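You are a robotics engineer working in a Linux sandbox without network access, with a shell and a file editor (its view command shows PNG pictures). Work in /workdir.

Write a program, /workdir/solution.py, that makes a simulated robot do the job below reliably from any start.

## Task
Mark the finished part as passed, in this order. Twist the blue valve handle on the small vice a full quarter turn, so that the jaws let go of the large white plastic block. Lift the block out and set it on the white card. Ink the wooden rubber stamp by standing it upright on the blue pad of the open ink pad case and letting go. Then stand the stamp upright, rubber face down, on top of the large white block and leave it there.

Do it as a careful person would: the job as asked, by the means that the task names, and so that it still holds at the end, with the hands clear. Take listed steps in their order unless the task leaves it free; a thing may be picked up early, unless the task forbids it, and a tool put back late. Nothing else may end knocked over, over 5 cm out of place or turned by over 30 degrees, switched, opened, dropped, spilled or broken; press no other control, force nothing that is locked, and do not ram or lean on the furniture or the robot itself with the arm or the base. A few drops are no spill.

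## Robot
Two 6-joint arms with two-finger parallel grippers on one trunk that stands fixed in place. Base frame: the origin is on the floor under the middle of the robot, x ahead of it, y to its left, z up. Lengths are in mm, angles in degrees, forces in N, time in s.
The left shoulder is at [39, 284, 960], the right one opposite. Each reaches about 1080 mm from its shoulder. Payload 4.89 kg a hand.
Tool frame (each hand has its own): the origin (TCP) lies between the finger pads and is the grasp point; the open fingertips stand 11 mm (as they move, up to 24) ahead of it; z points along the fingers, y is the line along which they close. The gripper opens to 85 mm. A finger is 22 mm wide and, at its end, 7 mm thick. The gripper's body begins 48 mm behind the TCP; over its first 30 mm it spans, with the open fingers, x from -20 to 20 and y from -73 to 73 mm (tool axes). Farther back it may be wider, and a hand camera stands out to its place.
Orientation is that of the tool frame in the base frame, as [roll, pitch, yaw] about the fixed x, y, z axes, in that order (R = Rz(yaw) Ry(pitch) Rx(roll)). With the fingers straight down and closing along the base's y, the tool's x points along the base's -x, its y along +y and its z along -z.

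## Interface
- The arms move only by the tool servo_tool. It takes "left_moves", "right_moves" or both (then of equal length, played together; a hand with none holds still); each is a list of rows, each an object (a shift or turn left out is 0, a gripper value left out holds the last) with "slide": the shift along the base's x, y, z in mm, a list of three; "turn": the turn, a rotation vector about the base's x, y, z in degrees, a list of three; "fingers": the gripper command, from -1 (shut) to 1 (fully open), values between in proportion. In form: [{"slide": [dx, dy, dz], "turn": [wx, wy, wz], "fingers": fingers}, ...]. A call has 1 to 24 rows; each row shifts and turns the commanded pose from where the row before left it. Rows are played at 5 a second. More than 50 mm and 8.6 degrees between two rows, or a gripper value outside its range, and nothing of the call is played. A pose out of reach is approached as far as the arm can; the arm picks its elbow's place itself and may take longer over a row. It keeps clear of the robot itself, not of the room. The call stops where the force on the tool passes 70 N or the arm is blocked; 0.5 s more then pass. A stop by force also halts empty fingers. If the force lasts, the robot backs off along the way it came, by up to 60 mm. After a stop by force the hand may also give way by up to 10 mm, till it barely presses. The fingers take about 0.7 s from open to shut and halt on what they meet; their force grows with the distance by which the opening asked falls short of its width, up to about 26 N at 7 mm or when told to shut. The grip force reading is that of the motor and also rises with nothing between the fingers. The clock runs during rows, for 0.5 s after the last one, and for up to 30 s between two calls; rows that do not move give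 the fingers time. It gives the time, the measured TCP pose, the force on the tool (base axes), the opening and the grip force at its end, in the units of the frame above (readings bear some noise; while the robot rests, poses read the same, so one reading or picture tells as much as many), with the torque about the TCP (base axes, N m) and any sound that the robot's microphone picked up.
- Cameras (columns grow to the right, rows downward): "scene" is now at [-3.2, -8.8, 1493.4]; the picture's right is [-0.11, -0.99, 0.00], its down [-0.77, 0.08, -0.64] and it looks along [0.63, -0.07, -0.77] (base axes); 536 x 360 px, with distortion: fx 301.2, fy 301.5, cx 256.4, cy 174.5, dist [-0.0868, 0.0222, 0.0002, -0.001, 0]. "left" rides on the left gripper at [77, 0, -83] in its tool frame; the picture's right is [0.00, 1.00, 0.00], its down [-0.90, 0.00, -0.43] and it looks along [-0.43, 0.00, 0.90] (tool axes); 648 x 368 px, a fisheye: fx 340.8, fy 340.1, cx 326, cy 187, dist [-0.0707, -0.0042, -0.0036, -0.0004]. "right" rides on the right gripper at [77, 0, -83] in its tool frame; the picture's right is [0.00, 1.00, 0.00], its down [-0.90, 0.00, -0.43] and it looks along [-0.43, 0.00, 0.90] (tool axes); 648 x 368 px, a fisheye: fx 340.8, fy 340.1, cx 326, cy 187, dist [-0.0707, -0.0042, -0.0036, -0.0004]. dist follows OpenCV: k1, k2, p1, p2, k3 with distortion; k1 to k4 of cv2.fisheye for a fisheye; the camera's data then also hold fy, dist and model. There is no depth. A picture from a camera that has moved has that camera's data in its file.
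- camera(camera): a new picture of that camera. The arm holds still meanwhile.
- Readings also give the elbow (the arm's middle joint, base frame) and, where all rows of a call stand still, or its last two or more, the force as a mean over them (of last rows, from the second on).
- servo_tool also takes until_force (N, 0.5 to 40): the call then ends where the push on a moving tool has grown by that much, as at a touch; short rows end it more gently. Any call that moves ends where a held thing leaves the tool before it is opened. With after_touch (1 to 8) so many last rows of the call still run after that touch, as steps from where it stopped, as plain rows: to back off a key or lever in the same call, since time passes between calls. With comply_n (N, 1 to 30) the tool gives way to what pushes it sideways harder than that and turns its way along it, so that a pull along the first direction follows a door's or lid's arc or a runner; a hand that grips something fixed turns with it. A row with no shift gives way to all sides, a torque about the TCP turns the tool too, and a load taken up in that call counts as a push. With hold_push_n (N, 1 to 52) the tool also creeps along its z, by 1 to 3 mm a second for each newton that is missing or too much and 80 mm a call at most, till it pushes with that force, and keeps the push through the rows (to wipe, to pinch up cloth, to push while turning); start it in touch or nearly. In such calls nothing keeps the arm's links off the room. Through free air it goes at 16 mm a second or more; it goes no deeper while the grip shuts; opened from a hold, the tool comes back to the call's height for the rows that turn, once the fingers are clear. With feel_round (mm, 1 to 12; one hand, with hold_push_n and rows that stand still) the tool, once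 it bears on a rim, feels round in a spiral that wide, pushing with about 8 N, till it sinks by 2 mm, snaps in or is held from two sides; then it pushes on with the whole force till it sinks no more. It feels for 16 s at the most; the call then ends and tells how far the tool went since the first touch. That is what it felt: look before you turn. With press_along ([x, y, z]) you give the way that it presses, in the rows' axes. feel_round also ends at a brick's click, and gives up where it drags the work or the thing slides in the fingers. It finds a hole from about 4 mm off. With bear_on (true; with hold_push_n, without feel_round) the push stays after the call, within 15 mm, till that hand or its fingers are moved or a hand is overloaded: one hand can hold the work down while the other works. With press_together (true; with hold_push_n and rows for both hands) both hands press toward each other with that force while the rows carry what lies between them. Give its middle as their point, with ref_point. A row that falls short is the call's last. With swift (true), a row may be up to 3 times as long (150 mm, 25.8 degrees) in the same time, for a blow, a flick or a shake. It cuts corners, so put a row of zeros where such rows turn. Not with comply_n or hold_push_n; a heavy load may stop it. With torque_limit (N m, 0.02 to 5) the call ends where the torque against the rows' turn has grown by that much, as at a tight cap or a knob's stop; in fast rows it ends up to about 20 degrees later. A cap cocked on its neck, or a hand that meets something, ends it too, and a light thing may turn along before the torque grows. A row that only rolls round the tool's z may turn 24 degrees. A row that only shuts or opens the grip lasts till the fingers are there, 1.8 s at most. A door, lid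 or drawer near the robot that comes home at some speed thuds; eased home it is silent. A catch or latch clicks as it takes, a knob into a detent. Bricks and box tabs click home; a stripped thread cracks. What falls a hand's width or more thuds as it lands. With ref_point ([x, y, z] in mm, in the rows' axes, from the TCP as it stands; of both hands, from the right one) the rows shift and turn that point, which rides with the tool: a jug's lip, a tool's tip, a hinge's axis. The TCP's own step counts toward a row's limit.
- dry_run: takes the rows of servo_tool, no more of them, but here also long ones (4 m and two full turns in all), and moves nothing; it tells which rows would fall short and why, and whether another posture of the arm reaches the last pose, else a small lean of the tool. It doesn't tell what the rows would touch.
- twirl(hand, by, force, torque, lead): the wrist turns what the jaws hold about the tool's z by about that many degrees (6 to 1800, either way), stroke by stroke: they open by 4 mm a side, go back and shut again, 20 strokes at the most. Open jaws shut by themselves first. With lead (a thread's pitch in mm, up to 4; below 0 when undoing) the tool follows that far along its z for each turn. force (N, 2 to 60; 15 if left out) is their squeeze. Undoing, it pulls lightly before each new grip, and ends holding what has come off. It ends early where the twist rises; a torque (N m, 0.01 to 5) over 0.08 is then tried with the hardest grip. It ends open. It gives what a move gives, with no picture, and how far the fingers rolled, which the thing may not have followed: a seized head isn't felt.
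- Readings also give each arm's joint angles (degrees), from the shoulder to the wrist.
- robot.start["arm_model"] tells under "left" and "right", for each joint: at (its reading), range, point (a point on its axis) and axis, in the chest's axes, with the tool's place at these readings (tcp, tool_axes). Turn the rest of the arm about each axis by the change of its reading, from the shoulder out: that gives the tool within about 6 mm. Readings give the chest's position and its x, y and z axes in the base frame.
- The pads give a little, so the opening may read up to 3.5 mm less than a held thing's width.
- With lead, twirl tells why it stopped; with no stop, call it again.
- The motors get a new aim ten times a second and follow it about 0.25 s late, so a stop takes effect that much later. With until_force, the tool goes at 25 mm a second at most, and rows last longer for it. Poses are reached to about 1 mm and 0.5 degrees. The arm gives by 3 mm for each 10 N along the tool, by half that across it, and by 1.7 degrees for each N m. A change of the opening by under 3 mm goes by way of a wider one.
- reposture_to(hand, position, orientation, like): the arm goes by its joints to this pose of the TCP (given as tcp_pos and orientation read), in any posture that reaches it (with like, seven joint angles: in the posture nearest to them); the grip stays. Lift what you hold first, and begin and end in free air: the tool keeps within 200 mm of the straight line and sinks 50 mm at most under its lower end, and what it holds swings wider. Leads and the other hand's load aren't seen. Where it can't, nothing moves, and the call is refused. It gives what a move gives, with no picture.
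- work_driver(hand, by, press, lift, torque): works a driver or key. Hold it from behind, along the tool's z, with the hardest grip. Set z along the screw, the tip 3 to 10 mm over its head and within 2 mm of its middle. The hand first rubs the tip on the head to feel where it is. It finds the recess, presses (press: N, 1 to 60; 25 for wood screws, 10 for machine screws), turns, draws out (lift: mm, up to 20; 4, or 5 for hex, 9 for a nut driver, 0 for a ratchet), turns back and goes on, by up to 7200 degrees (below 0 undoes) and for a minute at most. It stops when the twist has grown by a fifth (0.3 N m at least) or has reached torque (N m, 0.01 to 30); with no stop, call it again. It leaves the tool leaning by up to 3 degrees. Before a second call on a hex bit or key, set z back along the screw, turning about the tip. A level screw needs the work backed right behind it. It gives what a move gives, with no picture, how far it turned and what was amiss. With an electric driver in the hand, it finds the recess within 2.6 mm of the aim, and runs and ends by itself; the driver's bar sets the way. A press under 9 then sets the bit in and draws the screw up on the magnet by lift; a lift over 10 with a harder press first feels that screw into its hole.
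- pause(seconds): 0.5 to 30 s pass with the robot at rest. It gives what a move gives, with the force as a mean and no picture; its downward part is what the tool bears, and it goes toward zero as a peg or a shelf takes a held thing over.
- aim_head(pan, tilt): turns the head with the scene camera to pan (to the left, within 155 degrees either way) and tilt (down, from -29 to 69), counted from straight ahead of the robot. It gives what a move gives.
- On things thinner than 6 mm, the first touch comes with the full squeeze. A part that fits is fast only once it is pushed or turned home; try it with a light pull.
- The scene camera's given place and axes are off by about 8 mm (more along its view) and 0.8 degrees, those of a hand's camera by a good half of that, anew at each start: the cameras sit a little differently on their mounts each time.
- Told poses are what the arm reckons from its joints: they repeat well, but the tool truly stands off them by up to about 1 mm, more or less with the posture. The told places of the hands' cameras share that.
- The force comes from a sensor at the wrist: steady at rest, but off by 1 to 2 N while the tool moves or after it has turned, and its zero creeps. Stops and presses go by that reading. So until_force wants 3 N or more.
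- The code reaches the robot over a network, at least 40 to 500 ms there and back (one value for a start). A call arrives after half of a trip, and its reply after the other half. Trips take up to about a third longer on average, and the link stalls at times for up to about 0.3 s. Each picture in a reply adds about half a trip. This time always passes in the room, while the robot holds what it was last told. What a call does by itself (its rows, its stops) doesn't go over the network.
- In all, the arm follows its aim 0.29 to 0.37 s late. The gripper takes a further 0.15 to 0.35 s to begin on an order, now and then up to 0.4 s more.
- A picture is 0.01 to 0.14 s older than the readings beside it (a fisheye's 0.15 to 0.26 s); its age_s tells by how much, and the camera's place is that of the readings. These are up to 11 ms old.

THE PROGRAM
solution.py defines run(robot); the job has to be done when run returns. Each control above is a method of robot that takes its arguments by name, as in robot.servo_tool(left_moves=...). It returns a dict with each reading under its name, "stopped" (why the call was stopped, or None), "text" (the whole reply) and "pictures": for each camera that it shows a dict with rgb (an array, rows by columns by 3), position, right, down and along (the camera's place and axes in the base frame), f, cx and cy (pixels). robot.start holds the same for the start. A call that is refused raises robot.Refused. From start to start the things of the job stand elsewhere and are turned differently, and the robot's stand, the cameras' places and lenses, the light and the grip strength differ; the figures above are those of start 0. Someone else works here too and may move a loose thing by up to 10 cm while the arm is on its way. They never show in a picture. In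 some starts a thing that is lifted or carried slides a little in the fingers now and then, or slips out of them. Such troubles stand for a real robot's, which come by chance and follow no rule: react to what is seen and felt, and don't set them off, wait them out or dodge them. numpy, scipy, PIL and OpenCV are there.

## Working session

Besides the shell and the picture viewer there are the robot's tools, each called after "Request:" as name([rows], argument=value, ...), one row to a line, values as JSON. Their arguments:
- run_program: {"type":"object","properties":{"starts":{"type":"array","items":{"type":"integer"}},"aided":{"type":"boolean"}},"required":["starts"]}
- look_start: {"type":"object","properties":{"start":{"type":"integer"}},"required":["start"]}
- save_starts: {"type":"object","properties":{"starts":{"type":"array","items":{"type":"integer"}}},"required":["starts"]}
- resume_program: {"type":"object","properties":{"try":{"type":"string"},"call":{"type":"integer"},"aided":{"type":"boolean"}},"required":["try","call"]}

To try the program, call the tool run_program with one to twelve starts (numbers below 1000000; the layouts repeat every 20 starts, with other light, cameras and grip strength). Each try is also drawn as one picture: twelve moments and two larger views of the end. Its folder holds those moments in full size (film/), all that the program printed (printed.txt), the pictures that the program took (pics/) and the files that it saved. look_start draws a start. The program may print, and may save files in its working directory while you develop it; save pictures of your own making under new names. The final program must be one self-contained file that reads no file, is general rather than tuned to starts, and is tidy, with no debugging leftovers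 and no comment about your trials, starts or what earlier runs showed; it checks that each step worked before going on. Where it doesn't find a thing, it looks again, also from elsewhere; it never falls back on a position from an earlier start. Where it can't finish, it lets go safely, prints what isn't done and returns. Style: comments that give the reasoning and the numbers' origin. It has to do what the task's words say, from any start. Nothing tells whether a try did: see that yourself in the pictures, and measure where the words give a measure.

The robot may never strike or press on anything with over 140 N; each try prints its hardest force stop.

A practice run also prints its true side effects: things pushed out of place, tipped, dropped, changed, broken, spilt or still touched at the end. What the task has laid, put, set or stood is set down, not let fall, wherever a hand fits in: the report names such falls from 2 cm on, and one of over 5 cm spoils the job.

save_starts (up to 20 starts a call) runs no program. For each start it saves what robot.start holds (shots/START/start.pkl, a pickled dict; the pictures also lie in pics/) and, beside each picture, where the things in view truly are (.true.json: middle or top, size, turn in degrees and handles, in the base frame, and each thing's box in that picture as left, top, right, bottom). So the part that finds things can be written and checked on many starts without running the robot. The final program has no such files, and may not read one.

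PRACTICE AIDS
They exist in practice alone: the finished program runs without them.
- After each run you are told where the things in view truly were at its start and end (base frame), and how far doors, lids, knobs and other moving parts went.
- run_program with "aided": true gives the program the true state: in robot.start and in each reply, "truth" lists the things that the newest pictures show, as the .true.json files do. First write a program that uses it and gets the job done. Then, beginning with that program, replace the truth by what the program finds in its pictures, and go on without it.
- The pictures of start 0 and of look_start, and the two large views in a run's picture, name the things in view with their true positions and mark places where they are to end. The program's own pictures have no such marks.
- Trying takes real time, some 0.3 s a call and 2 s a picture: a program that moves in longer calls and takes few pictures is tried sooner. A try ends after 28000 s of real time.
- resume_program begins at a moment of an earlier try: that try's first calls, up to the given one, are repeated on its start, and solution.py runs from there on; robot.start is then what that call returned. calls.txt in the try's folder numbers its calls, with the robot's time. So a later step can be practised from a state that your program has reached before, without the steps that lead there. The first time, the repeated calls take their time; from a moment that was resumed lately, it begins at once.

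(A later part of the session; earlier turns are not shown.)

View /workdir/dev/scene_0.png

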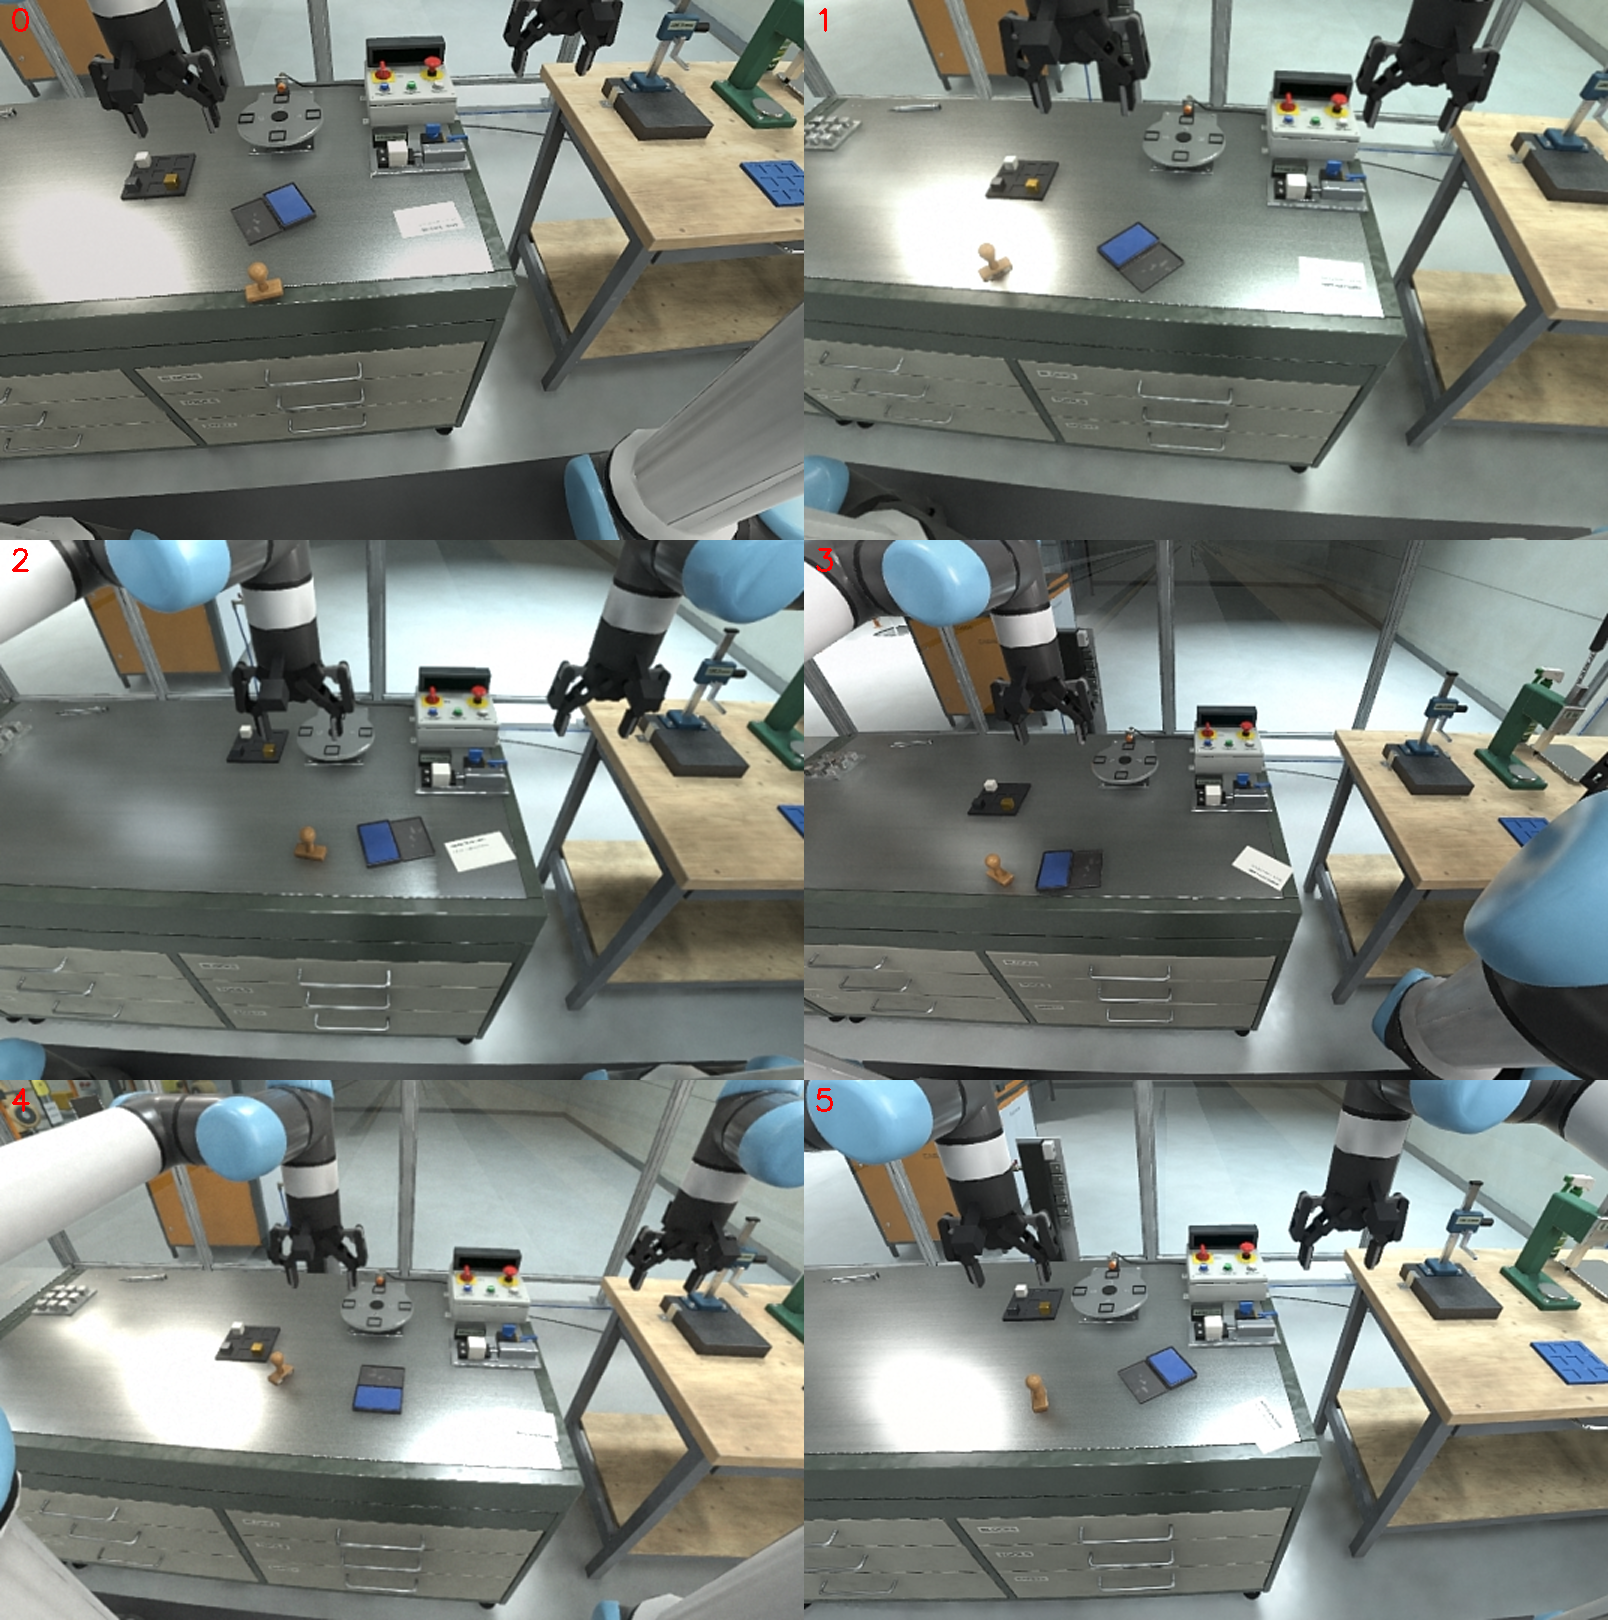

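View /workdir/dev/scene_6.png

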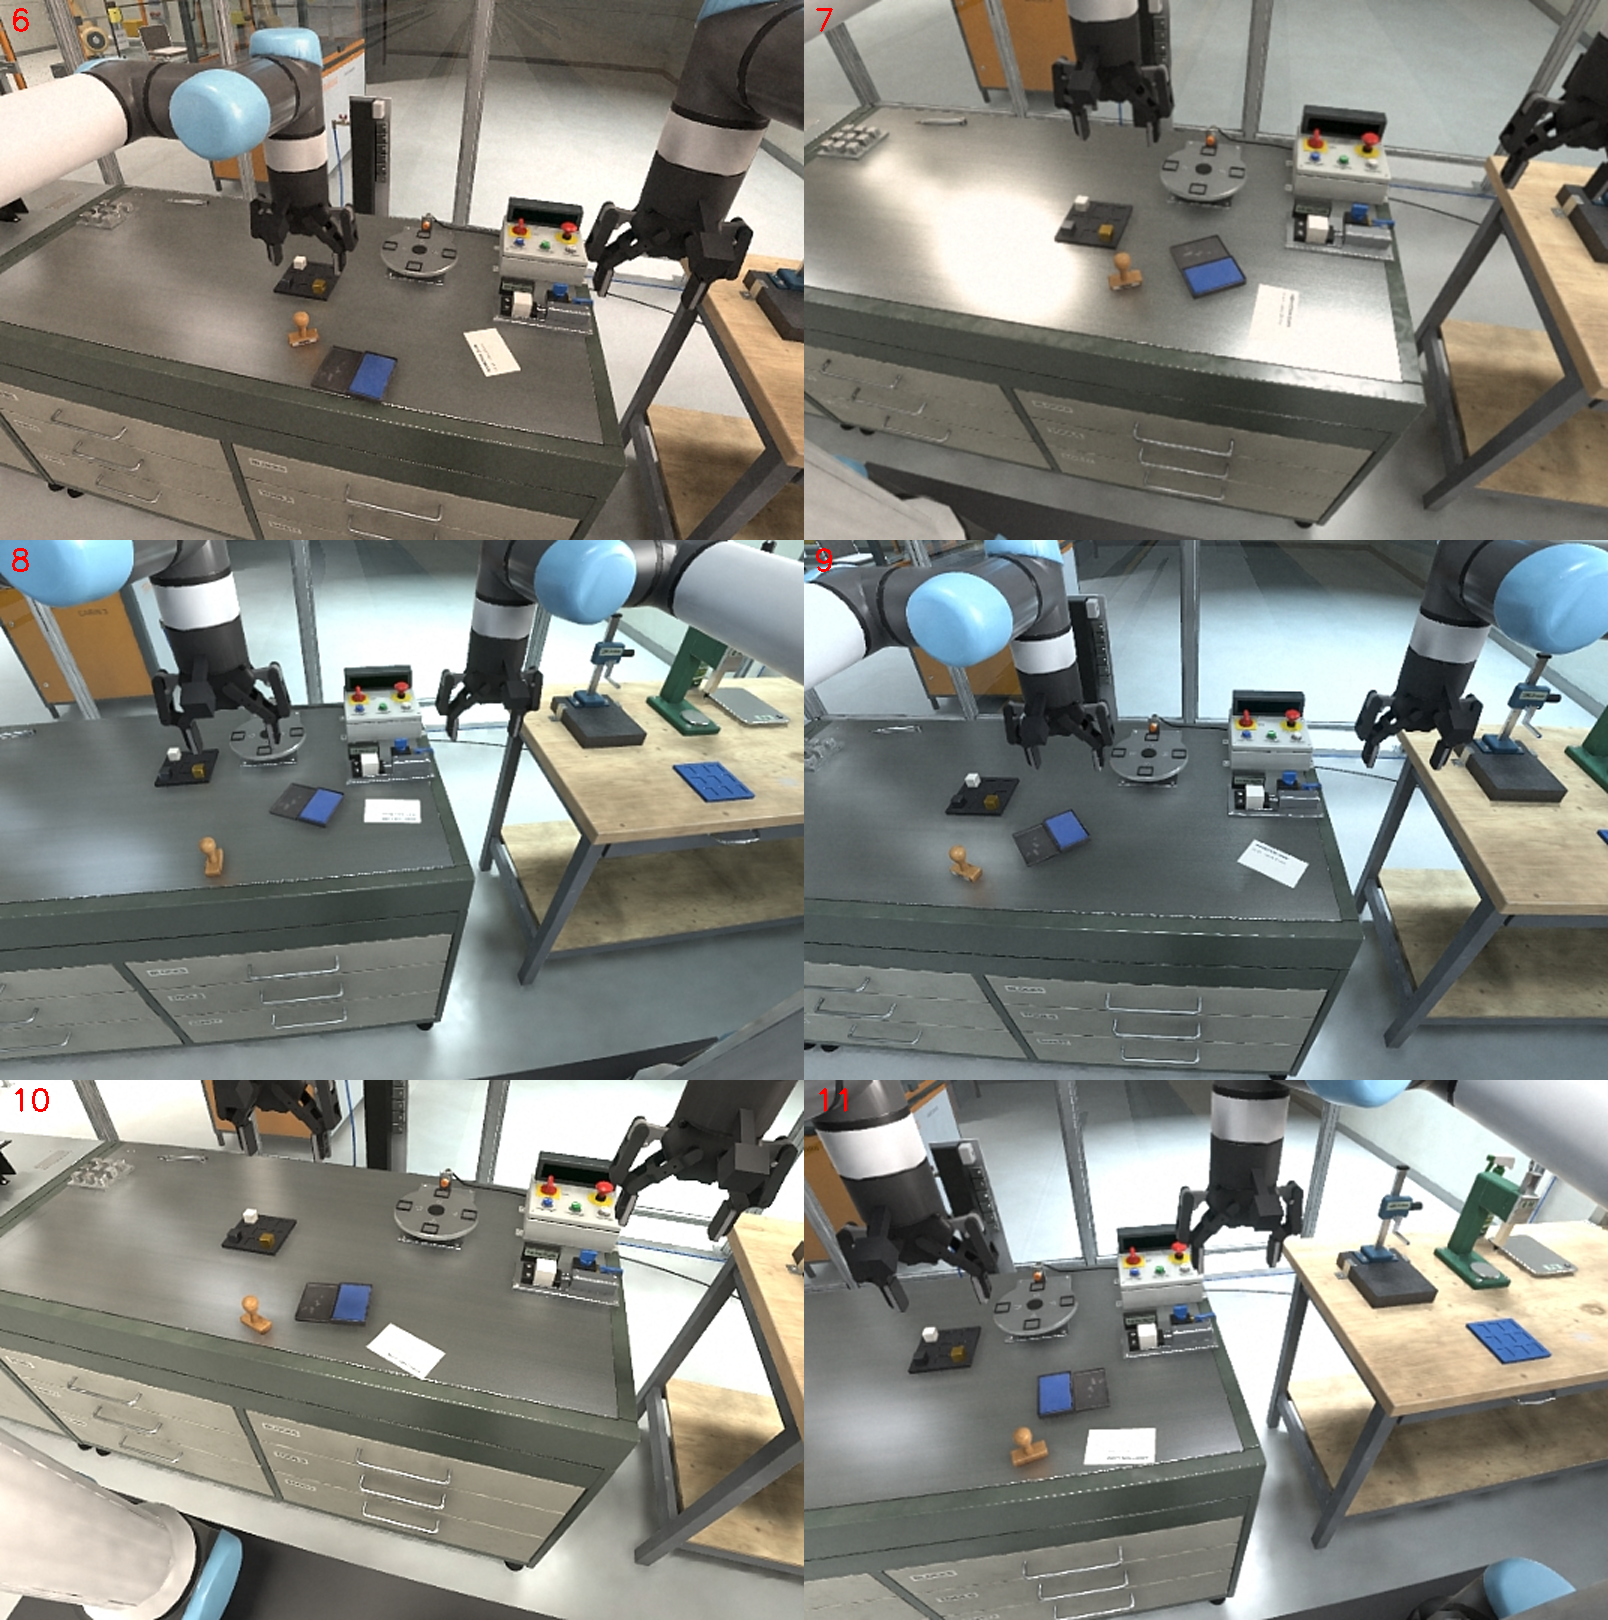

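View /workdir/dev/scene_12.png

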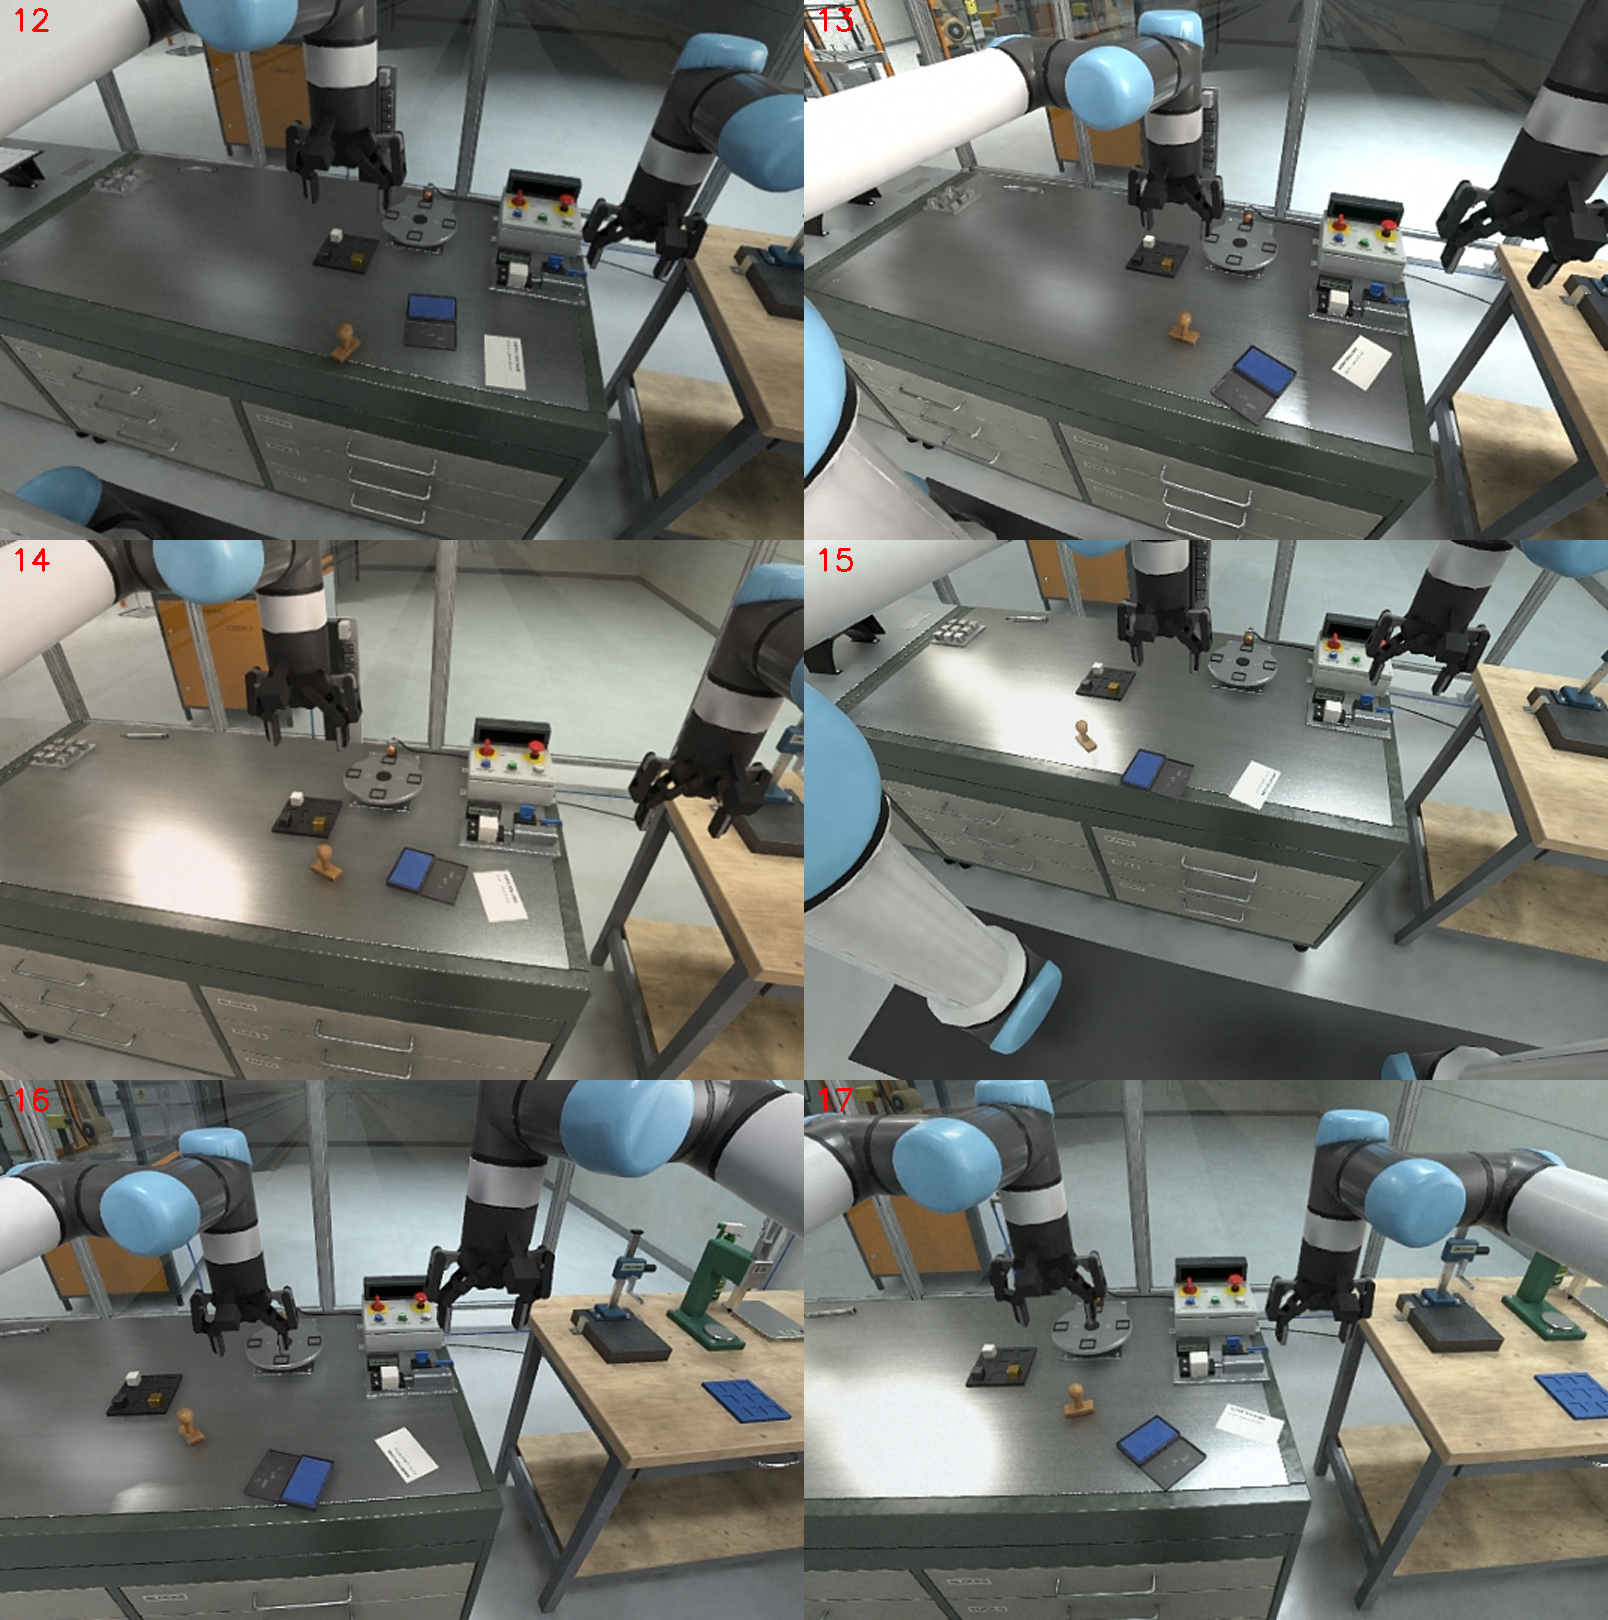

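```bash
cd /workdir && python3 -c "
import pickle,json
for s in range(20):
    d=pickle.load(open(f'shots/{s}/start.pkl','rb'))
    T={}
    for c in ('scene','left','right'):
        for t in json.load(open(f'shots/{s}/pics/000_{c}.true.json'))['things']:
            T[t['name']+('_top' if 'top' in t else '')]=t
    print(s,'L',d['left_tcp_pos'],d['left_orientation'][2],'R',d['right_tcp_pos'],d['right_orientation'][2],d['head pan, tilt'],d['chest position'])
    o=[]
    for k,t in sorted(T.items()):
        o.append(f\"{k.split()[-1]} {[int(x) for x in t.get('centre',t.get('top'))]} {[int(x) for x in t.get('size',[])]} y{t.get('yaw','')}\"+(f\" ax{t['axis']} now{t['now']}\" if 'axis' in t else ''))
    print('   ',' | '.join(o))
"

```

```text
0 L [518.6, 213.1, 1147.9] -179.9 R [579.7, -294.6, 1170.9] 180.0 [-6.0, 50.5] [-0.0, -0.0, 960.1]
    cube [768, 374, 850] [25, 25, 25] y-90.0 | pad [667, 156, 838] [110, 144, 16] y26.0 | pad_top [683, 123, 844] [96, 58] y26.0 | card [627, -154, 830] [127, 76, 0] y98.0 | block [800, -110, 862] [40, 40, 40] y-90.0 | stamp [474, 158, 869] [62, 32, 78] y101.0 | jaw [800, -138, 852] [] y ax[0.0, 1.0, 0.0] now16.4 | valve [850, -195, 881] [] y ax[0.0, 0.0, -1.0] now90.0
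1 L [447.4, 157.5, 1244.8] 180.0 R [514.2, -222.4, 1204.9] 180.0 [5.5, 48.3] [-0.2, 0.0, 960.1]
    pad [591, 153, 838] [110, 144, 16] y138.0 | pad_top [615, 180, 844] [96, 58] y138.0 | card [580, -221, 830] [127, 76, 0] y87.0 | block [800, -160, 862] [40, 40, 40] y-90.0 | stamp [531, 428, 869] [62, 32, 78] y-48.0 | valve [850, -245, 881] [] y ax[0.0, 0.0, -1.0] now90.0
2 L [457.9, 124.8, 1185.3] -180.0 R [486.7, -277.5, 1176.7] -180.0 [0.9, 44.2] [0.0, 0.0, 960.0]
    pad [568, -6, 838] [110, 144, 16] y-165.0 | pad_top [559, 29, 844] [96, 58] y-165.0 | card [549, -180, 830] [127, 76, 0] y-74.0 | block [750, -110, 862] [40, 40, 40] y-90.0 | stamp [532, 166, 869] [62, 32, 78] y80.0 | jaw [750, -138, 852] [] y ax[0.0, 1.0, 0.0] now16.4 | valve [800, -195, 881] [] y ax[0.0, 0.0, -1.0] now90.0
3 L [514.2, 223.2, 1212.8] -180.0 R [378.8, -608.7, 1190.5] -180.0 [0.2, 40.7] [0.1, 0.1, 960.0]
    pad [556, 278, 838] [110, 144, 16] y-173.0 | pad_top [552, 314, 844] [96, 58] y-173.0 | card [574, -170, 830] [127, 76, 0] y54.0 | block [800, -60, 862] [40, 40, 40] y-90.0 | stamp [530, 438, 869] [62, 32, 78] y60.0 | valve [850, -145, 881] [] y ax[0.0, 0.0, -1.0] now90.0
4 L [539.3, 152.2, 1172.1] -180.0 R [564.2, -405.4, 1178.0] -180.0 [3.9, 40.8] [-0.0, 0.0, 960.1]
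    cube [718, 389, 850] [25, 25, 25] y-90.0 | pad [624, 70, 838] [110, 144, 16] y-91.0 | pad_top [588, 71, 844] [96, 58] y-91.0 | card [544, -252, 830] [127, 76, 0] y84.0 | block [750, -160, 862] [40, 40, 40] y-90.0 | stamp [648, 311, 869] [62, 32, 78] y-31.0 | jaw [750, -188, 852] [] y ax[0.0, 1.0, 0.0] now16.4 | valve [800, -245, 881] [] y ax[0.0, 0.0, -1.0] now90.0
5 L [518.4, 213.9, 1191.8] 180.0 R [505.9, -241.3, 1216.3] 180.0 [-3.2, 41.1] [0.1, 0.0, 960.0]
    pad [674, 25, 838] [110, 144, 16] y30.0 | pad_top [692, -6, 844] [96, 58] y30.0 | card [532, -188, 830] [127, 76, 0] y-159.0 | block [800, -110, 862] [40, 40, 40] y-90.0 | stamp [607, 271, 869] [62, 32, 78] y17.0 | valve [850, -195, 881] [] y ax[0.0, 0.0, -1.0] now90.0
6 L [504.3, 245.2, 1151.0] 180.0 R [442.3, -171.3, 1222.1] 180.0 [13.2, 34.6] [0.1, -0.0, 960.2]
    pad [591, 208, 838] [110, 144, 16] y-4.0 | pad_top [588, 172, 844] [96, 58] y-4.0 | card [720, -51, 830] [127, 76, 0] y26.0 | block [850, -110, 862] [40, 40, 40] y-90.0 | stamp [656, 342, 869] [62, 32, 78] y-58.0 | valve [900, -195, 881] [] y ax[0.0, 0.0, -1.0] now90.0
7 L [519.7, 210.3, 1180.3] -180.0 R [474.3, -298.6, 1207.9] 180.0 [10.2, 46.0] [0.1, 0.2, 960.1]
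    tray [713, 360, 835] [136, 136, 11] y-90.0 | cube [671, 318, 850] [25, 25, 25] y-90.0 | pad [634, 102, 838] [110, 144, 16] y-59.0 | pad_top [603, 83, 844] [96, 58] y-59.0 | card [541, -39, 830] [127, 76, 0] y176.0 | block [750, -110, 862] [40, 40, 40] y-90.0 | cube [755, 402, 850] [25, 25, 25] y-90.0 | stamp [562, 248, 869] [62, 32, 78] y-65.0 | cube [671, 402, 850] [25, 25, 25] y-90.0 | valve [800, -195, 881] [] y ax[0.0, 0.0, -1.0] now90.0
8 L [455.5, 133.4, 1210.0] 180.0 R [521.4, -207.2, 1160.6] 179.9 [-5.6, 41.9] [0.0, -0.1, 960.0]
    pad_top [735, 61, 844] [96, 58] y-26.0 | card [712, -100, 830] [127, 76, 0] y82.0 | block [850, -60, 862] [40, 40, 40] y-90.0 | stamp [590, 280, 869] [62, 32, 78] y-174.0 | valve [900, -145, 881] [] y ax[0.0, 0.0, -1.0] now90.0
9 L [521.5, 207.3, 1149.4] 180.0 R [497.1, -259.8, 1183.9] 180.0 [2.8, 40.8] [0.0, -0.0, 959.8]
    pad [675, 339, 838] [110, 144, 16] y36.0 | pad_top [696, 309, 844] [96, 58] y36.0 | card [626, -140, 830] [127, 76, 0] y-122.0 | block [800, -110, 862] [40, 40, 40] y-90.0 | stamp [567, 487, 869] [62, 32, 78] y-111.0 | valve [850, -195, 881] [] y ax[0.0, 0.0, -1.0] now90.0
10 L [486.2, 279.2, 1231.8] -180.0 R [445.9, -160.3, 1230.9] -179.9 [15.0, 49.3] [-0.1, 0.2, 960.0]
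    pad [625, 298, 838] [110, 144, 16] y8.0 | pad_top [630, 262, 844] [96, 58] y8.0 | card [543, 130, 830] [127, 76, 0] y68.0 | block [800, -110, 862] [40, 40, 40] y-90.0 | stamp [531, 430, 869] [62, 32, 78] y70.0 | valve [850, -195, 881] [] y ax[0.0, 0.0, -1.0] now90.0
11 L [435.3, 189.5, 1229.3] 180.0 R [447.0, -157.8, 1232.4] -180.0 [-10.4, 41.9] [-0.1, 0.1, 960.1]
    pad [631, 110, 838] [110, 144, 16] y-176.0 | pad_top [628, 146, 844] [96, 58] y-176.0 | card [484, 21, 830] [127, 76, 0] y82.0 | block [750, -60, 862] [40, 40, 40] y-90.0 | stamp [488, 187, 869] [62, 32, 78] y105.0 | valve [800, -145, 881] [] y ax[0.0, 0.0, -1.0] now90.0
12 L [440.4, 176.2, 1231.2] -180.0 R [519.5, -211.5, 1140.9] 180.0 [15.0, 39.7] [-0.1, 0.0, 960.0]
    pad [628, 65, 838] [110, 144, 16] y97.0 | pad_top [664, 70, 844] [96, 58] y97.0 | card [564, -94, 830] [127, 76, 0] y-175.0 | block [800, -110, 862] [40, 40, 40] y-90.0 | stamp [507, 218, 869] [62, 32, 78] y159.0 | jaw [800, -138, 852] [] y ax[0.0, 1.0, 0.0] now16.4 | valve [850, -195, 881] [] y ax[0.0, 0.0, -1.0] now90.0
13 L [523.1, 201.9, 1155.3] -180.0 R [429.6, -199.7, 1237.0] 180.0 [16.4, 38.3] [0.1, 0.1, 960.1]
    cube [783, 318, 850] [25, 25, 25] y-90.0 | pad [499, 41, 838] [110, 144, 16] y66.0 | pad_top [532, 26, 844] [96, 58] y66.0 | card [619, -171, 830] [127, 76, 0] y-28.0 | block [750, -110, 862] [40, 40, 40] y-90.0 | stamp [575, 209, 869] [62, 32, 78] y84.0 | cube [783, 402, 850] [25, 25, 25] y-90.0 | valve [800, -195, 881] [] y ax[0.0, 0.0, -1.0] now90.0
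14 L [514.3, 223.3, 1218.7] 180.0 R [493.0, -265.7, 1152.7] -179.9 [11.1, 36.2] [-0.0, 0.1, 960.0]
    pad [662, 58, 838] [110, 144, 16] y168.0 | pad_top [670, 93, 844] [96, 58] y168.0 | card [638, -87, 830] [127, 76, 0] y-165.0 | block [800, -60, 862] [40, 40, 40] y-90.0 | stamp [638, 267, 869] [62, 32, 78] y66.0 | valve [850, -145, 881] [] y ax[0.0, 0.0, -1.0] now90.0
15 L [528.4, 187.0, 1148.8] -180.0 R [529.6, -183.5, 1177.4] -180.0 [14.5, 52.9] [-0.0, 0.1, 960.2]
    pad [551, 227, 838] [110, 144, 16] y174.0 | pad_top [555, 263, 844] [96, 58] y174.0 | card [581, 3, 830] [127, 76, 0] y164.0 | block [850, -160, 862] [40, 40, 40] y-90.0 | stamp [609, 432, 869] [62, 32, 78] y-126.0 | valve [900, -245, 881] [] y ax[0.0, 0.0, -1.0] now90.0
16 L [544.5, 132.0, 1142.1] 179.9 R [439.2, -179.2, 1239.3] -180.0 [-5.5, 34.7] [-0.0, 0.0, 960.0]
    pad [542, 107, 838] [110, 144, 16] y-19.0 | pad_top [530, 73, 844] [96, 58] y-19.0 | card [591, -123, 830] [127, 76, 0] y25.0 | block [799, -110, 862] [40, 40, 40] y-90.0 | stamp [670, 328, 869] [62, 32, 78] y-139.0 | valve [850, -195, 881] [] y ax[0.0, 0.0, -1.0] now90.0
17 L [537.1, 161.9, 1173.8] 180.0 R [520.9, -206.1, 1138.8] -180.0 [-3.1, 36.9] [-0.1, 0.1, 960.0]
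    pad [571, 28, 838] [110, 144, 16] y132.0 | pad_top [598, 52, 844] [96, 58] y132.0 | card [637, -156, 830] [127, 76, 0] y-117.0 | block [800, -60, 862] [40, 40, 40] y-90.0 | stamp [690, 202, 869] [62, 32, 78] y104.0 | jaw [800, -88, 852] [] y ax[0.0, 1.0, 0.0] now16.4 | valve [850, -145, 881] [] y ax[0.0, 0.0, -1.0] now90.0
18 L [457.1, 126.6, 1199.7] -180.0 R [514.7, -221.6, 1220.3] 180.0 [13.8, 49.0] [0.2, -0.2, 960.1]
    pad [544, 194, 838] [110, 144, 16] y-159.0 | pad_top [531, 228, 844] [96, 58] y-159.0 | card [565, -110, 830] [127, 76, 0] y-99.0 | block [800, -110, 862] [40, 40, 40] y-90.0 | stamp [667, 227, 869] [62, 32, 78] y71.0 | valve [850, -195, 881] [] y ax[0.0, 0.0, -1.0] now90.0
19 L [541.5, 145.4, 1142.9] 179.9 R [501.2, -252.7, 1219.9] 179.9 [9.4, 41.0] [-0.1, -0.1, 959.9]
    pad [601, 67, 838] [110, 144, 16] y-32.0 | pad_top [582, 36, 844] [96, 58] y-32.0 | card [654, -194, 830] [127, 76, 0] y-112.0 | block [850, -110, 862] [40, 40, 40] y-90.0 | stamp [624, 234, 869] [62, 32, 78] y-30.0 | valve [900, -195, 881] [] y ax[0.0, 0.0, -1.0] now90.0
```

```bash
cd /workdir && python3 -c "
import pickle,json,numpy as np,cv2
from scipy.spatial.transform import Rotation as R
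np.set_printoptions(precision=3,suppress=True)
for s in range(20):
    d=pickle.load(open(f'shots/{s}/start.pkl','rb'))
    for h in ('left','right'):
        p=d['pictures'][h]
        Rm=R.from_euler('xyz',d[h+'_orientation'],degrees=True).as_matrix()
        print(s,h,(Rm.T@(p['position']-d[h+'_tcp_pos'])).round(0),Rm.T@p['along'],p['f'],p['cx'],p['cy'],p['rgb'].shape,p.get('model'),p.get('dist'))
    p=d['pictures']['scene'];print('   scene',p['position'],p['f'],p['rgb'].shape,p.get('model'))
for g in (0,8):
    ims=[]
    for s in range(g,g+8):
        d=pickle.load(open(f'shots/{s}/start.pkl','rb'))
        im=d['pictures']['right']['rgb'].copy()
        cv2.putText(im,str(s),(10,30),0,1,(255,0,0),2)
        ims.append(im)
    m=np.vstack([np.hstack(ims[i:i+2]) for i in (0,2,4,6)])
    cv2.imwrite(f'dev/right_{g}.png',m[...,::-1])
"

```

```text
0 left [ 76.   1. -83.] [-0.43   0.001  0.903] 340.8 326.0 187.0 (368, 648, 3) fisheye [-0.071 -0.004 -0.004 -0.   ]
0 right [ 77.   0. -83.] [-0.431  0.002  0.902] 340.8 326.0 187.0 (368, 648, 3) fisheye [-0.071 -0.004 -0.004 -0.   ]
   scene [  -3.2   -8.8 1493.4] 301.2 (360, 536, 3) radial
1 left [ 76.   0. -84.] [-0.43  -0.     0.903] 340.8 326.0 187.0 (368, 648, 3) fisheye [-0.071 -0.004 -0.004 -0.   ]
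1 right [ 76.   0. -84.] [-0.43   0.     0.903] 340.8 326.0 187.0 (368, 648, 3) fisheye [-0.071 -0.004 -0.004 -0.   ]
   scene [  -0.9    8.2 1496.5] 302.8 (360, 536, 3) radial
2 left [ 78.   1. -84.] [-0.429  0.002  0.903] 340.8 326.0 187.0 (368, 648, 3) fisheye [-0.071 -0.004 -0.004 -0.   ]
2 right [ 77.   0. -83.] [-0.429  0.002  0.903] 340.8 326.0 187.0 (368, 648, 3) fisheye [-0.071 -0.004 -0.004 -0.   ]
   scene [   3.5    1.4 1502.8] 281.4 (360, 536, 3) radial
3 left [ 77.   1. -83.] [-0.431 -0.     0.903] 340.8 326.0 187.0 (368, 648, 3) fisheye [-0.071 -0.004 -0.004 -0.   ]
3 right [ 76.   0. -81.] [-0.43   0.     0.903] 340.8 326.0 187.0 (368, 648, 3) fisheye [-0.071 -0.004 -0.004 -0.   ]
   scene [   6.5    0.3 1508.5] 248.1 (360, 536, 3) radial
4 left [ 76.  -1. -84.] [-0.43   0.     0.903] 340.8 326.0 187.0 (368, 648, 3) fisheye [-0.071 -0.004 -0.004 -0.   ]
4 right [ 77.  -0. -83.] [-0.43   0.001  0.903] 340.8 326.0 187.0 (368, 648, 3) fisheye [-0.071 -0.004 -0.004 -0.   ]
   scene [   6.2    6.4 1508.4] 262.6 (360, 536, 3) radial
5 left [ 78.   1. -84.] [-0.431  0.     0.902] 340.8 326.0 187.0 (368, 648, 3) fisheye [-0.071 -0.004 -0.004 -0.   ]
5 right [ 77.   0. -83.] [-0.43  -0.001  0.903] 340.8 326.0 187.0 (368, 648, 3) fisheye [-0.071 -0.004 -0.004 -0.   ]
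   scene [   6.    -5.1 1507.8] 284.5 (360, 536, 3) radial
6 left [ 76.   1. -83.] [-0.43   0.001  0.903] 340.8 326.0 187.0 (368, 648, 3) fisheye [-0.071 -0.004 -0.004 -0.   ]
6 right [ 77.   0. -83.] [-0.431  0.001  0.902] 340.8 326.0 187.0 (368, 648, 3) fisheye [-0.071 -0.004 -0.004 -0.   ]
   scene [   8.4   22.  1518.4] 299.9 (360, 536, 3) radial
7 left [ 78.   1. -83.] [-0.432 -0.001  0.902] 340.8 326.0 187.0 (368, 648, 3) fisheye [-0.071 -0.004 -0.004 -0.   ]
7 right [ 77.   0. -83.] [-0.431 -0.     0.902] 340.8 326.0 187.0 (368, 648, 3) fisheye [-0.071 -0.004 -0.004 -0.   ]
   scene [   0.4   15.4 1500.1] 302.8 (360, 536, 3) radial
8 left [ 76.   1. -84.] [-0.429 -0.001  0.903] 340.8 326.0 187.0 (368, 648, 3) fisheye [-0.071 -0.004 -0.004 -0.   ]
8 right [ 77.   0. -83.] [-0.43  -0.     0.903] 340.8 326.0 187.0 (368, 648, 3) fisheye [-0.071 -0.004 -0.004 -0.   ]
   scene [   5.    -9.  1506.5] 284.7 (360, 536, 3) radial
9 left [ 77.   1. -83.] [-0.429 -0.001  0.903] 340.8 326.0 187.0 (368, 648, 3) fisheye [-0.071 -0.004 -0.004 -0.   ]
9 right [ 77.   0. -83.] [-0.429 -0.001  0.903] 340.8 326.0 187.0 (368, 648, 3) fisheye [-0.071 -0.004 -0.004 -0.   ]
   scene [   6.4    4.5 1508.3] 293.2 (360, 536, 3) radial
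10 left [ 76.   0. -84.] [-0.428  0.     0.904] 340.8 326.0 187.0 (368, 648, 3) fisheye [-0.071 -0.004 -0.004 -0.   ]
10 right [ 76.   0. -83.] [-0.429  0.     0.903] 340.8 326.0 187.0 (368, 648, 3) fisheye [-0.071 -0.004 -0.004 -0.   ]
   scene [  -4.4   21.9 1495.2] 308.5 (360, 536, 3) radial
11 left [ 77.  -1. -83.] [-0.431  0.001  0.902] 340.8 326.0 187.0 (368, 648, 3) fisheye [-0.071 -0.004 -0.004 -0.   ]
11 right [ 76.   0. -83.] [-0.431  0.     0.902] 340.8 326.0 187.0 (368, 648, 3) fisheye [-0.071 -0.004 -0.004 -0.   ]
   scene [   4.   -16.5 1506.6] 287.2 (360, 536, 3) radial
12 left [ 77.   0. -83.] [-0.43   0.001  0.903] 340.8 326.0 187.0 (368, 648, 3) fisheye [-0.071 -0.004 -0.004 -0.   ]
12 right [ 77.   1. -83.] [-0.429  0.001  0.903] 340.8 326.0 187.0 (368, 648, 3) fisheye [-0.071 -0.004 -0.004 -0.   ]
   scene [   4.1   24.2 1510. ] 285.0 (360, 536, 3) radial
13 left [ 77.   1. -84.] [-0.432 -0.002  0.902] 340.8 326.0 187.0 (368, 648, 3) fisheye [-0.071 -0.004 -0.004 -0.   ]
13 right [ 77.   0. -83.] [-0.431 -0.002  0.902] 340.8 326.0 187.0 (368, 648, 3) fisheye [-0.071 -0.004 -0.004 -0.   ]
   scene [   4.5   26.6 1512.4] 267.3 (360, 536, 3) radial
14 left [ 77.   1. -83.] [-0.43   0.001  0.903] 340.8 326.0 187.0 (368, 648, 3) fisheye [-0.071 -0.004 -0.004 -0.   ]
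14 right [ 78.   0. -82.] [-0.43   0.001  0.903] 340.8 326.0 187.0 (368, 648, 3) fisheye [-0.071 -0.004 -0.004 -0.   ]
   scene [   8.1   18.4 1515.9] 301.8 (360, 536, 3) radial
15 left [ 77.  -1. -83.] [-0.43   0.001  0.903] 340.8 326.0 187.0 (368, 648, 3) fisheye [-0.071 -0.004 -0.004 -0.   ]
15 right [ 77.   0. -83.] [-0.43   0.     0.903] 340.8 326.0 187.0 (368, 648, 3) fisheye [-0.071 -0.004 -0.004 -0.   ]
   scene [  -8.1   20.2 1489.9] 255.4 (360, 536, 3) radial
16 left [ 76.  -1. -83.] [-0.432  0.002  0.902] 340.8 326.0 187.0 (368, 648, 3) fisheye [-0.071 -0.004 -0.004 -0.   ]
16 right [ 77.  -0. -83.] [-0.431  0.001  0.902] 340.8 326.0 187.0 (368, 648, 3) fisheye [-0.071 -0.004 -0.004 -0.   ]
   scene [  10.4   -9.3 1518.4] 284.8 (360, 536, 3) radial
17 left [ 76.   1. -83.] [-0.43  -0.001  0.903] 340.8 326.0 187.0 (368, 648, 3) fisheye [-0.071 -0.004 -0.004 -0.   ]
17 right [ 77.   0. -83.] [-0.431  0.     0.902] 340.8 326.0 187.0 (368, 648, 3) fisheye [-0.071 -0.004 -0.004 -0.   ]
   scene [   9.2   -5.2 1514.6] 299.3 (360, 536, 3) radial
18 left [ 76.   1. -83.] [-0.43  -0.001  0.903] 340.8 326.0 187.0 (368, 648, 3) fisheye [-0.071 -0.004 -0.004 -0.   ]
18 right [ 76.   0. -83.] [-0.43  -0.     0.903] 340.8 326.0 187.0 (368, 648, 3) fisheye [-0.071 -0.004 -0.004 -0.   ]
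   scene [  -3.7   20.3 1495.5] 276.2 (360, 536, 3) radial
19 left [ 76.  -0. -83.] [-0.431  0.001  0.903] 340.8 326.0 187.0 (368, 648, 3) fisheye [-0.071 -0.004 -0.004 -0.   ]
19 right [ 77.  -0. -83.] [-0.431  0.     0.903] 340.8 326.0 187.0 (368, 648, 3) fisheye [-0.071 -0.004 -0.004 -0.   ]
   scene [   5.    15.1 1508. ] 271.3 (360, 536, 3) radial
```

View /workdir/dev/right_0.png

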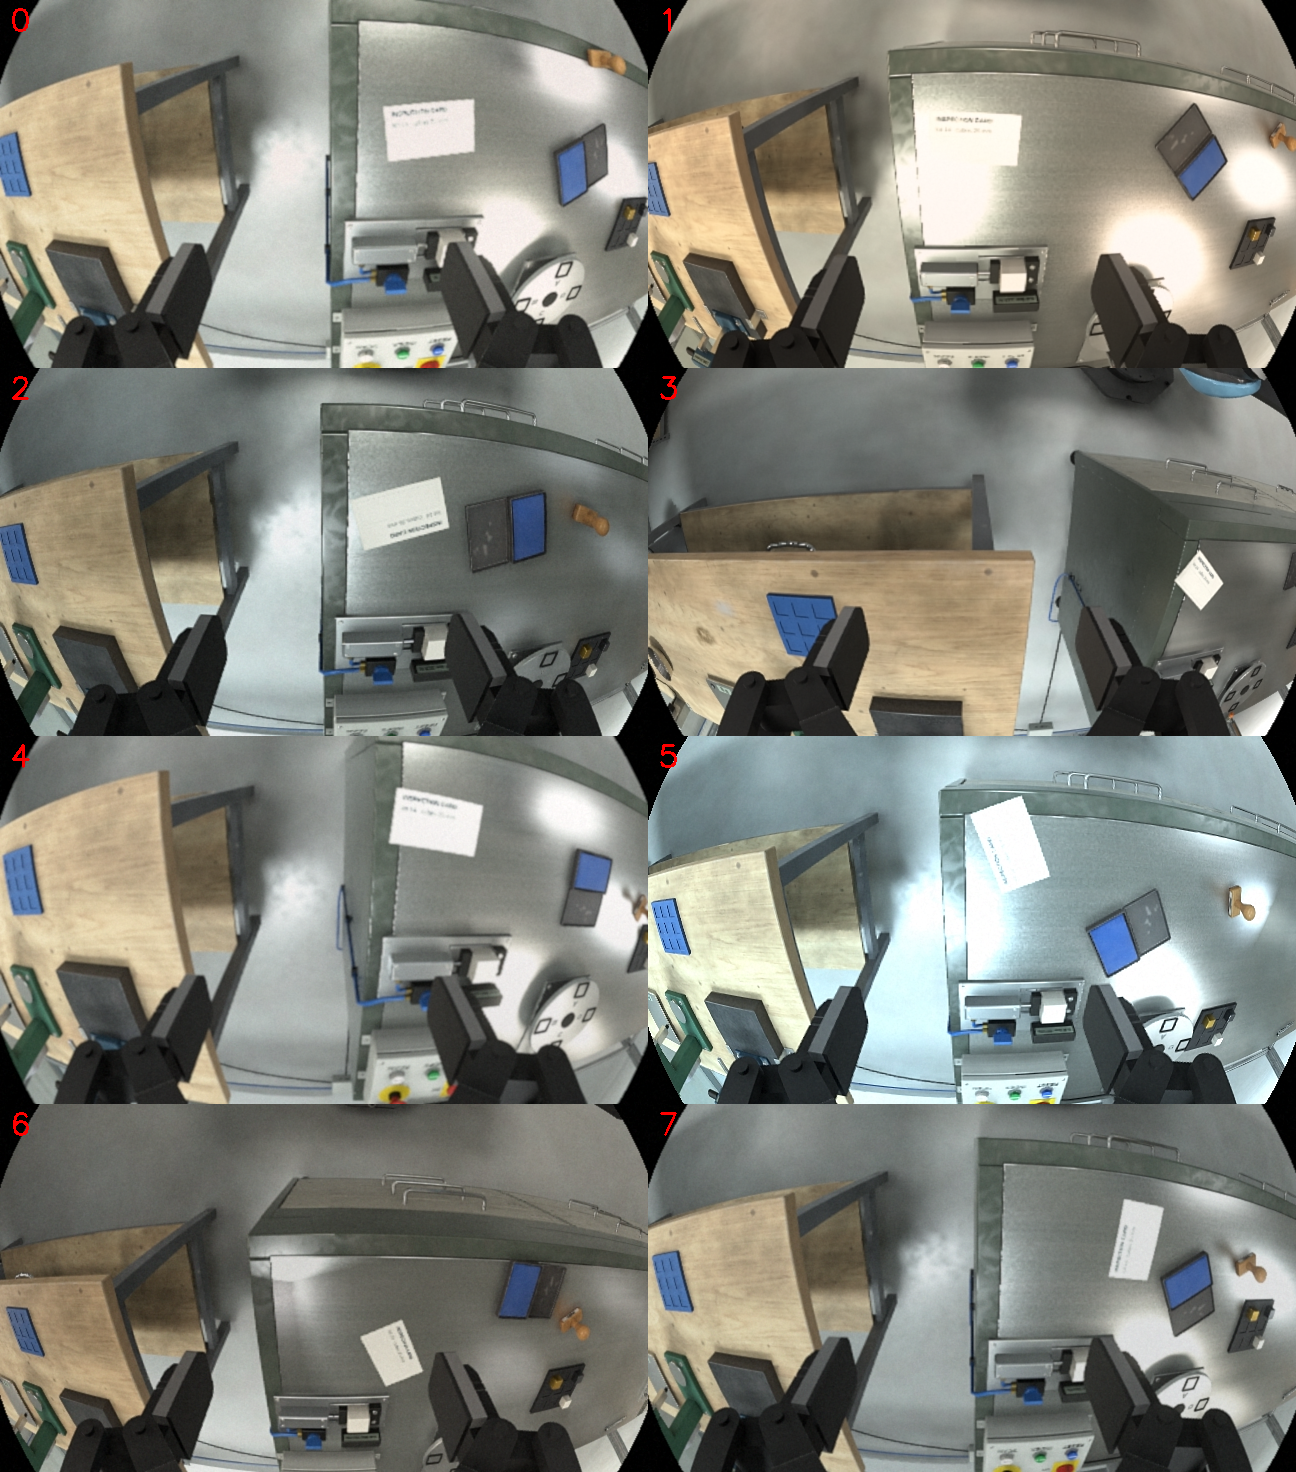

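```bash
cd /workdir && cat > solution.py <<'EOF'
import numpy as np, pickle
from scipy.spatial.transform import Rotation as Rot

def down(yaw, pitch=0.0):
    return Rot.from_euler('z', yaw, degrees=True) * Rot.from_euler('y', 180+pitch, degrees=True)

class Bot:
    def __init__(s, robot):
        s.r = robot; s.last = robot.start
    def pose(s, h):
        return np.array(s.last[h+'_tcp_pos']), Rot.from_euler('xyz', s.last[h+'_orientation'], degrees=True)
    def go(s, h, p, R, fingers=None, step=45, **kw):
        p0, R0 = s.pose(h)
        d = np.array(p)-p0; w = (R*R0.inv()).as_rotvec(degrees=True)
        n = int(max(1, np.ceil(np.linalg.norm(d)/step), np.ceil(np.linalg.norm(w)/8)))
        rows = [dict(slide=(d/n).tolist(), turn=(w/n).tolist()) for _ in range(n)]
        if fingers is not None: rows[0]['fingers'] = fingers
        for i in range(0, n, 24):
            s.last = s.r.servo_tool(**{h+'_moves': rows[i:i+24]}, **kw)
        print('go', h, p, '->', s.last[h+'_tcp_pos'], s.last[h+'_orientation'], s.last['stopped'], list(s.last['pictures']))
        return s.last

def run(robot):
    b = Bot(robot)
    T = {t['name']+('_top' if 'top' in t else ''): t for t in robot.start['truth']}
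    v = np.array(T['vice valve']['centre']); blk = np.array(T['large plastic block']['centre'])
    st = np.array(T['rubber stamp']['centre']); pad = np.array(T['ink pad_top']['top'])
    r = b.go('right', v+[-80, 40, 130], down(0))
    print(r['text']); print(r.keys())
    r = robot.camera(camera='right'); print(r['text']); print(r.keys())
    b.go('right', v+[-30, 0, 80], down(0)); robot.camera(camera='right')
    b.go('right', v+[0, 0, 50], down(0)); robot.camera(camera='right')
    b.go('right', v+[-20, 0, 70], down(-45)); robot.camera(camera='right')
    b.go('right', v+[-20, 0, 70], down(45)); robot.camera(camera='right')
    b.go('right', blk+[0, 0, 80], down(0)); robot.camera(camera='right')
    b.go('right', v+[-110, 30, 60], down(0, -35)); robot.camera(camera='right')
    b.go('right', v+[-40, -120, 60], down(90, -35)); robot.camera(camera='right')
    b.go('left', st+[0, 0, 130], down(0)); robot.camera(camera='left')
    b.go('left', st+[0, 0, 70], down(0)); robot.camera(camera='left')
    b.go('left', st+[-60, 0, 40], down(0, -45)); robot.camera(camera='left')
    b.go('left', st+[-60, 0, 130], down(0, 0))
    b.go('left', pad+[0, 0, 100], down(0, 0)); robot.camera(camera='left')
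    robot.camera(camera='scene')
EOF
```

```text
(no output)
```

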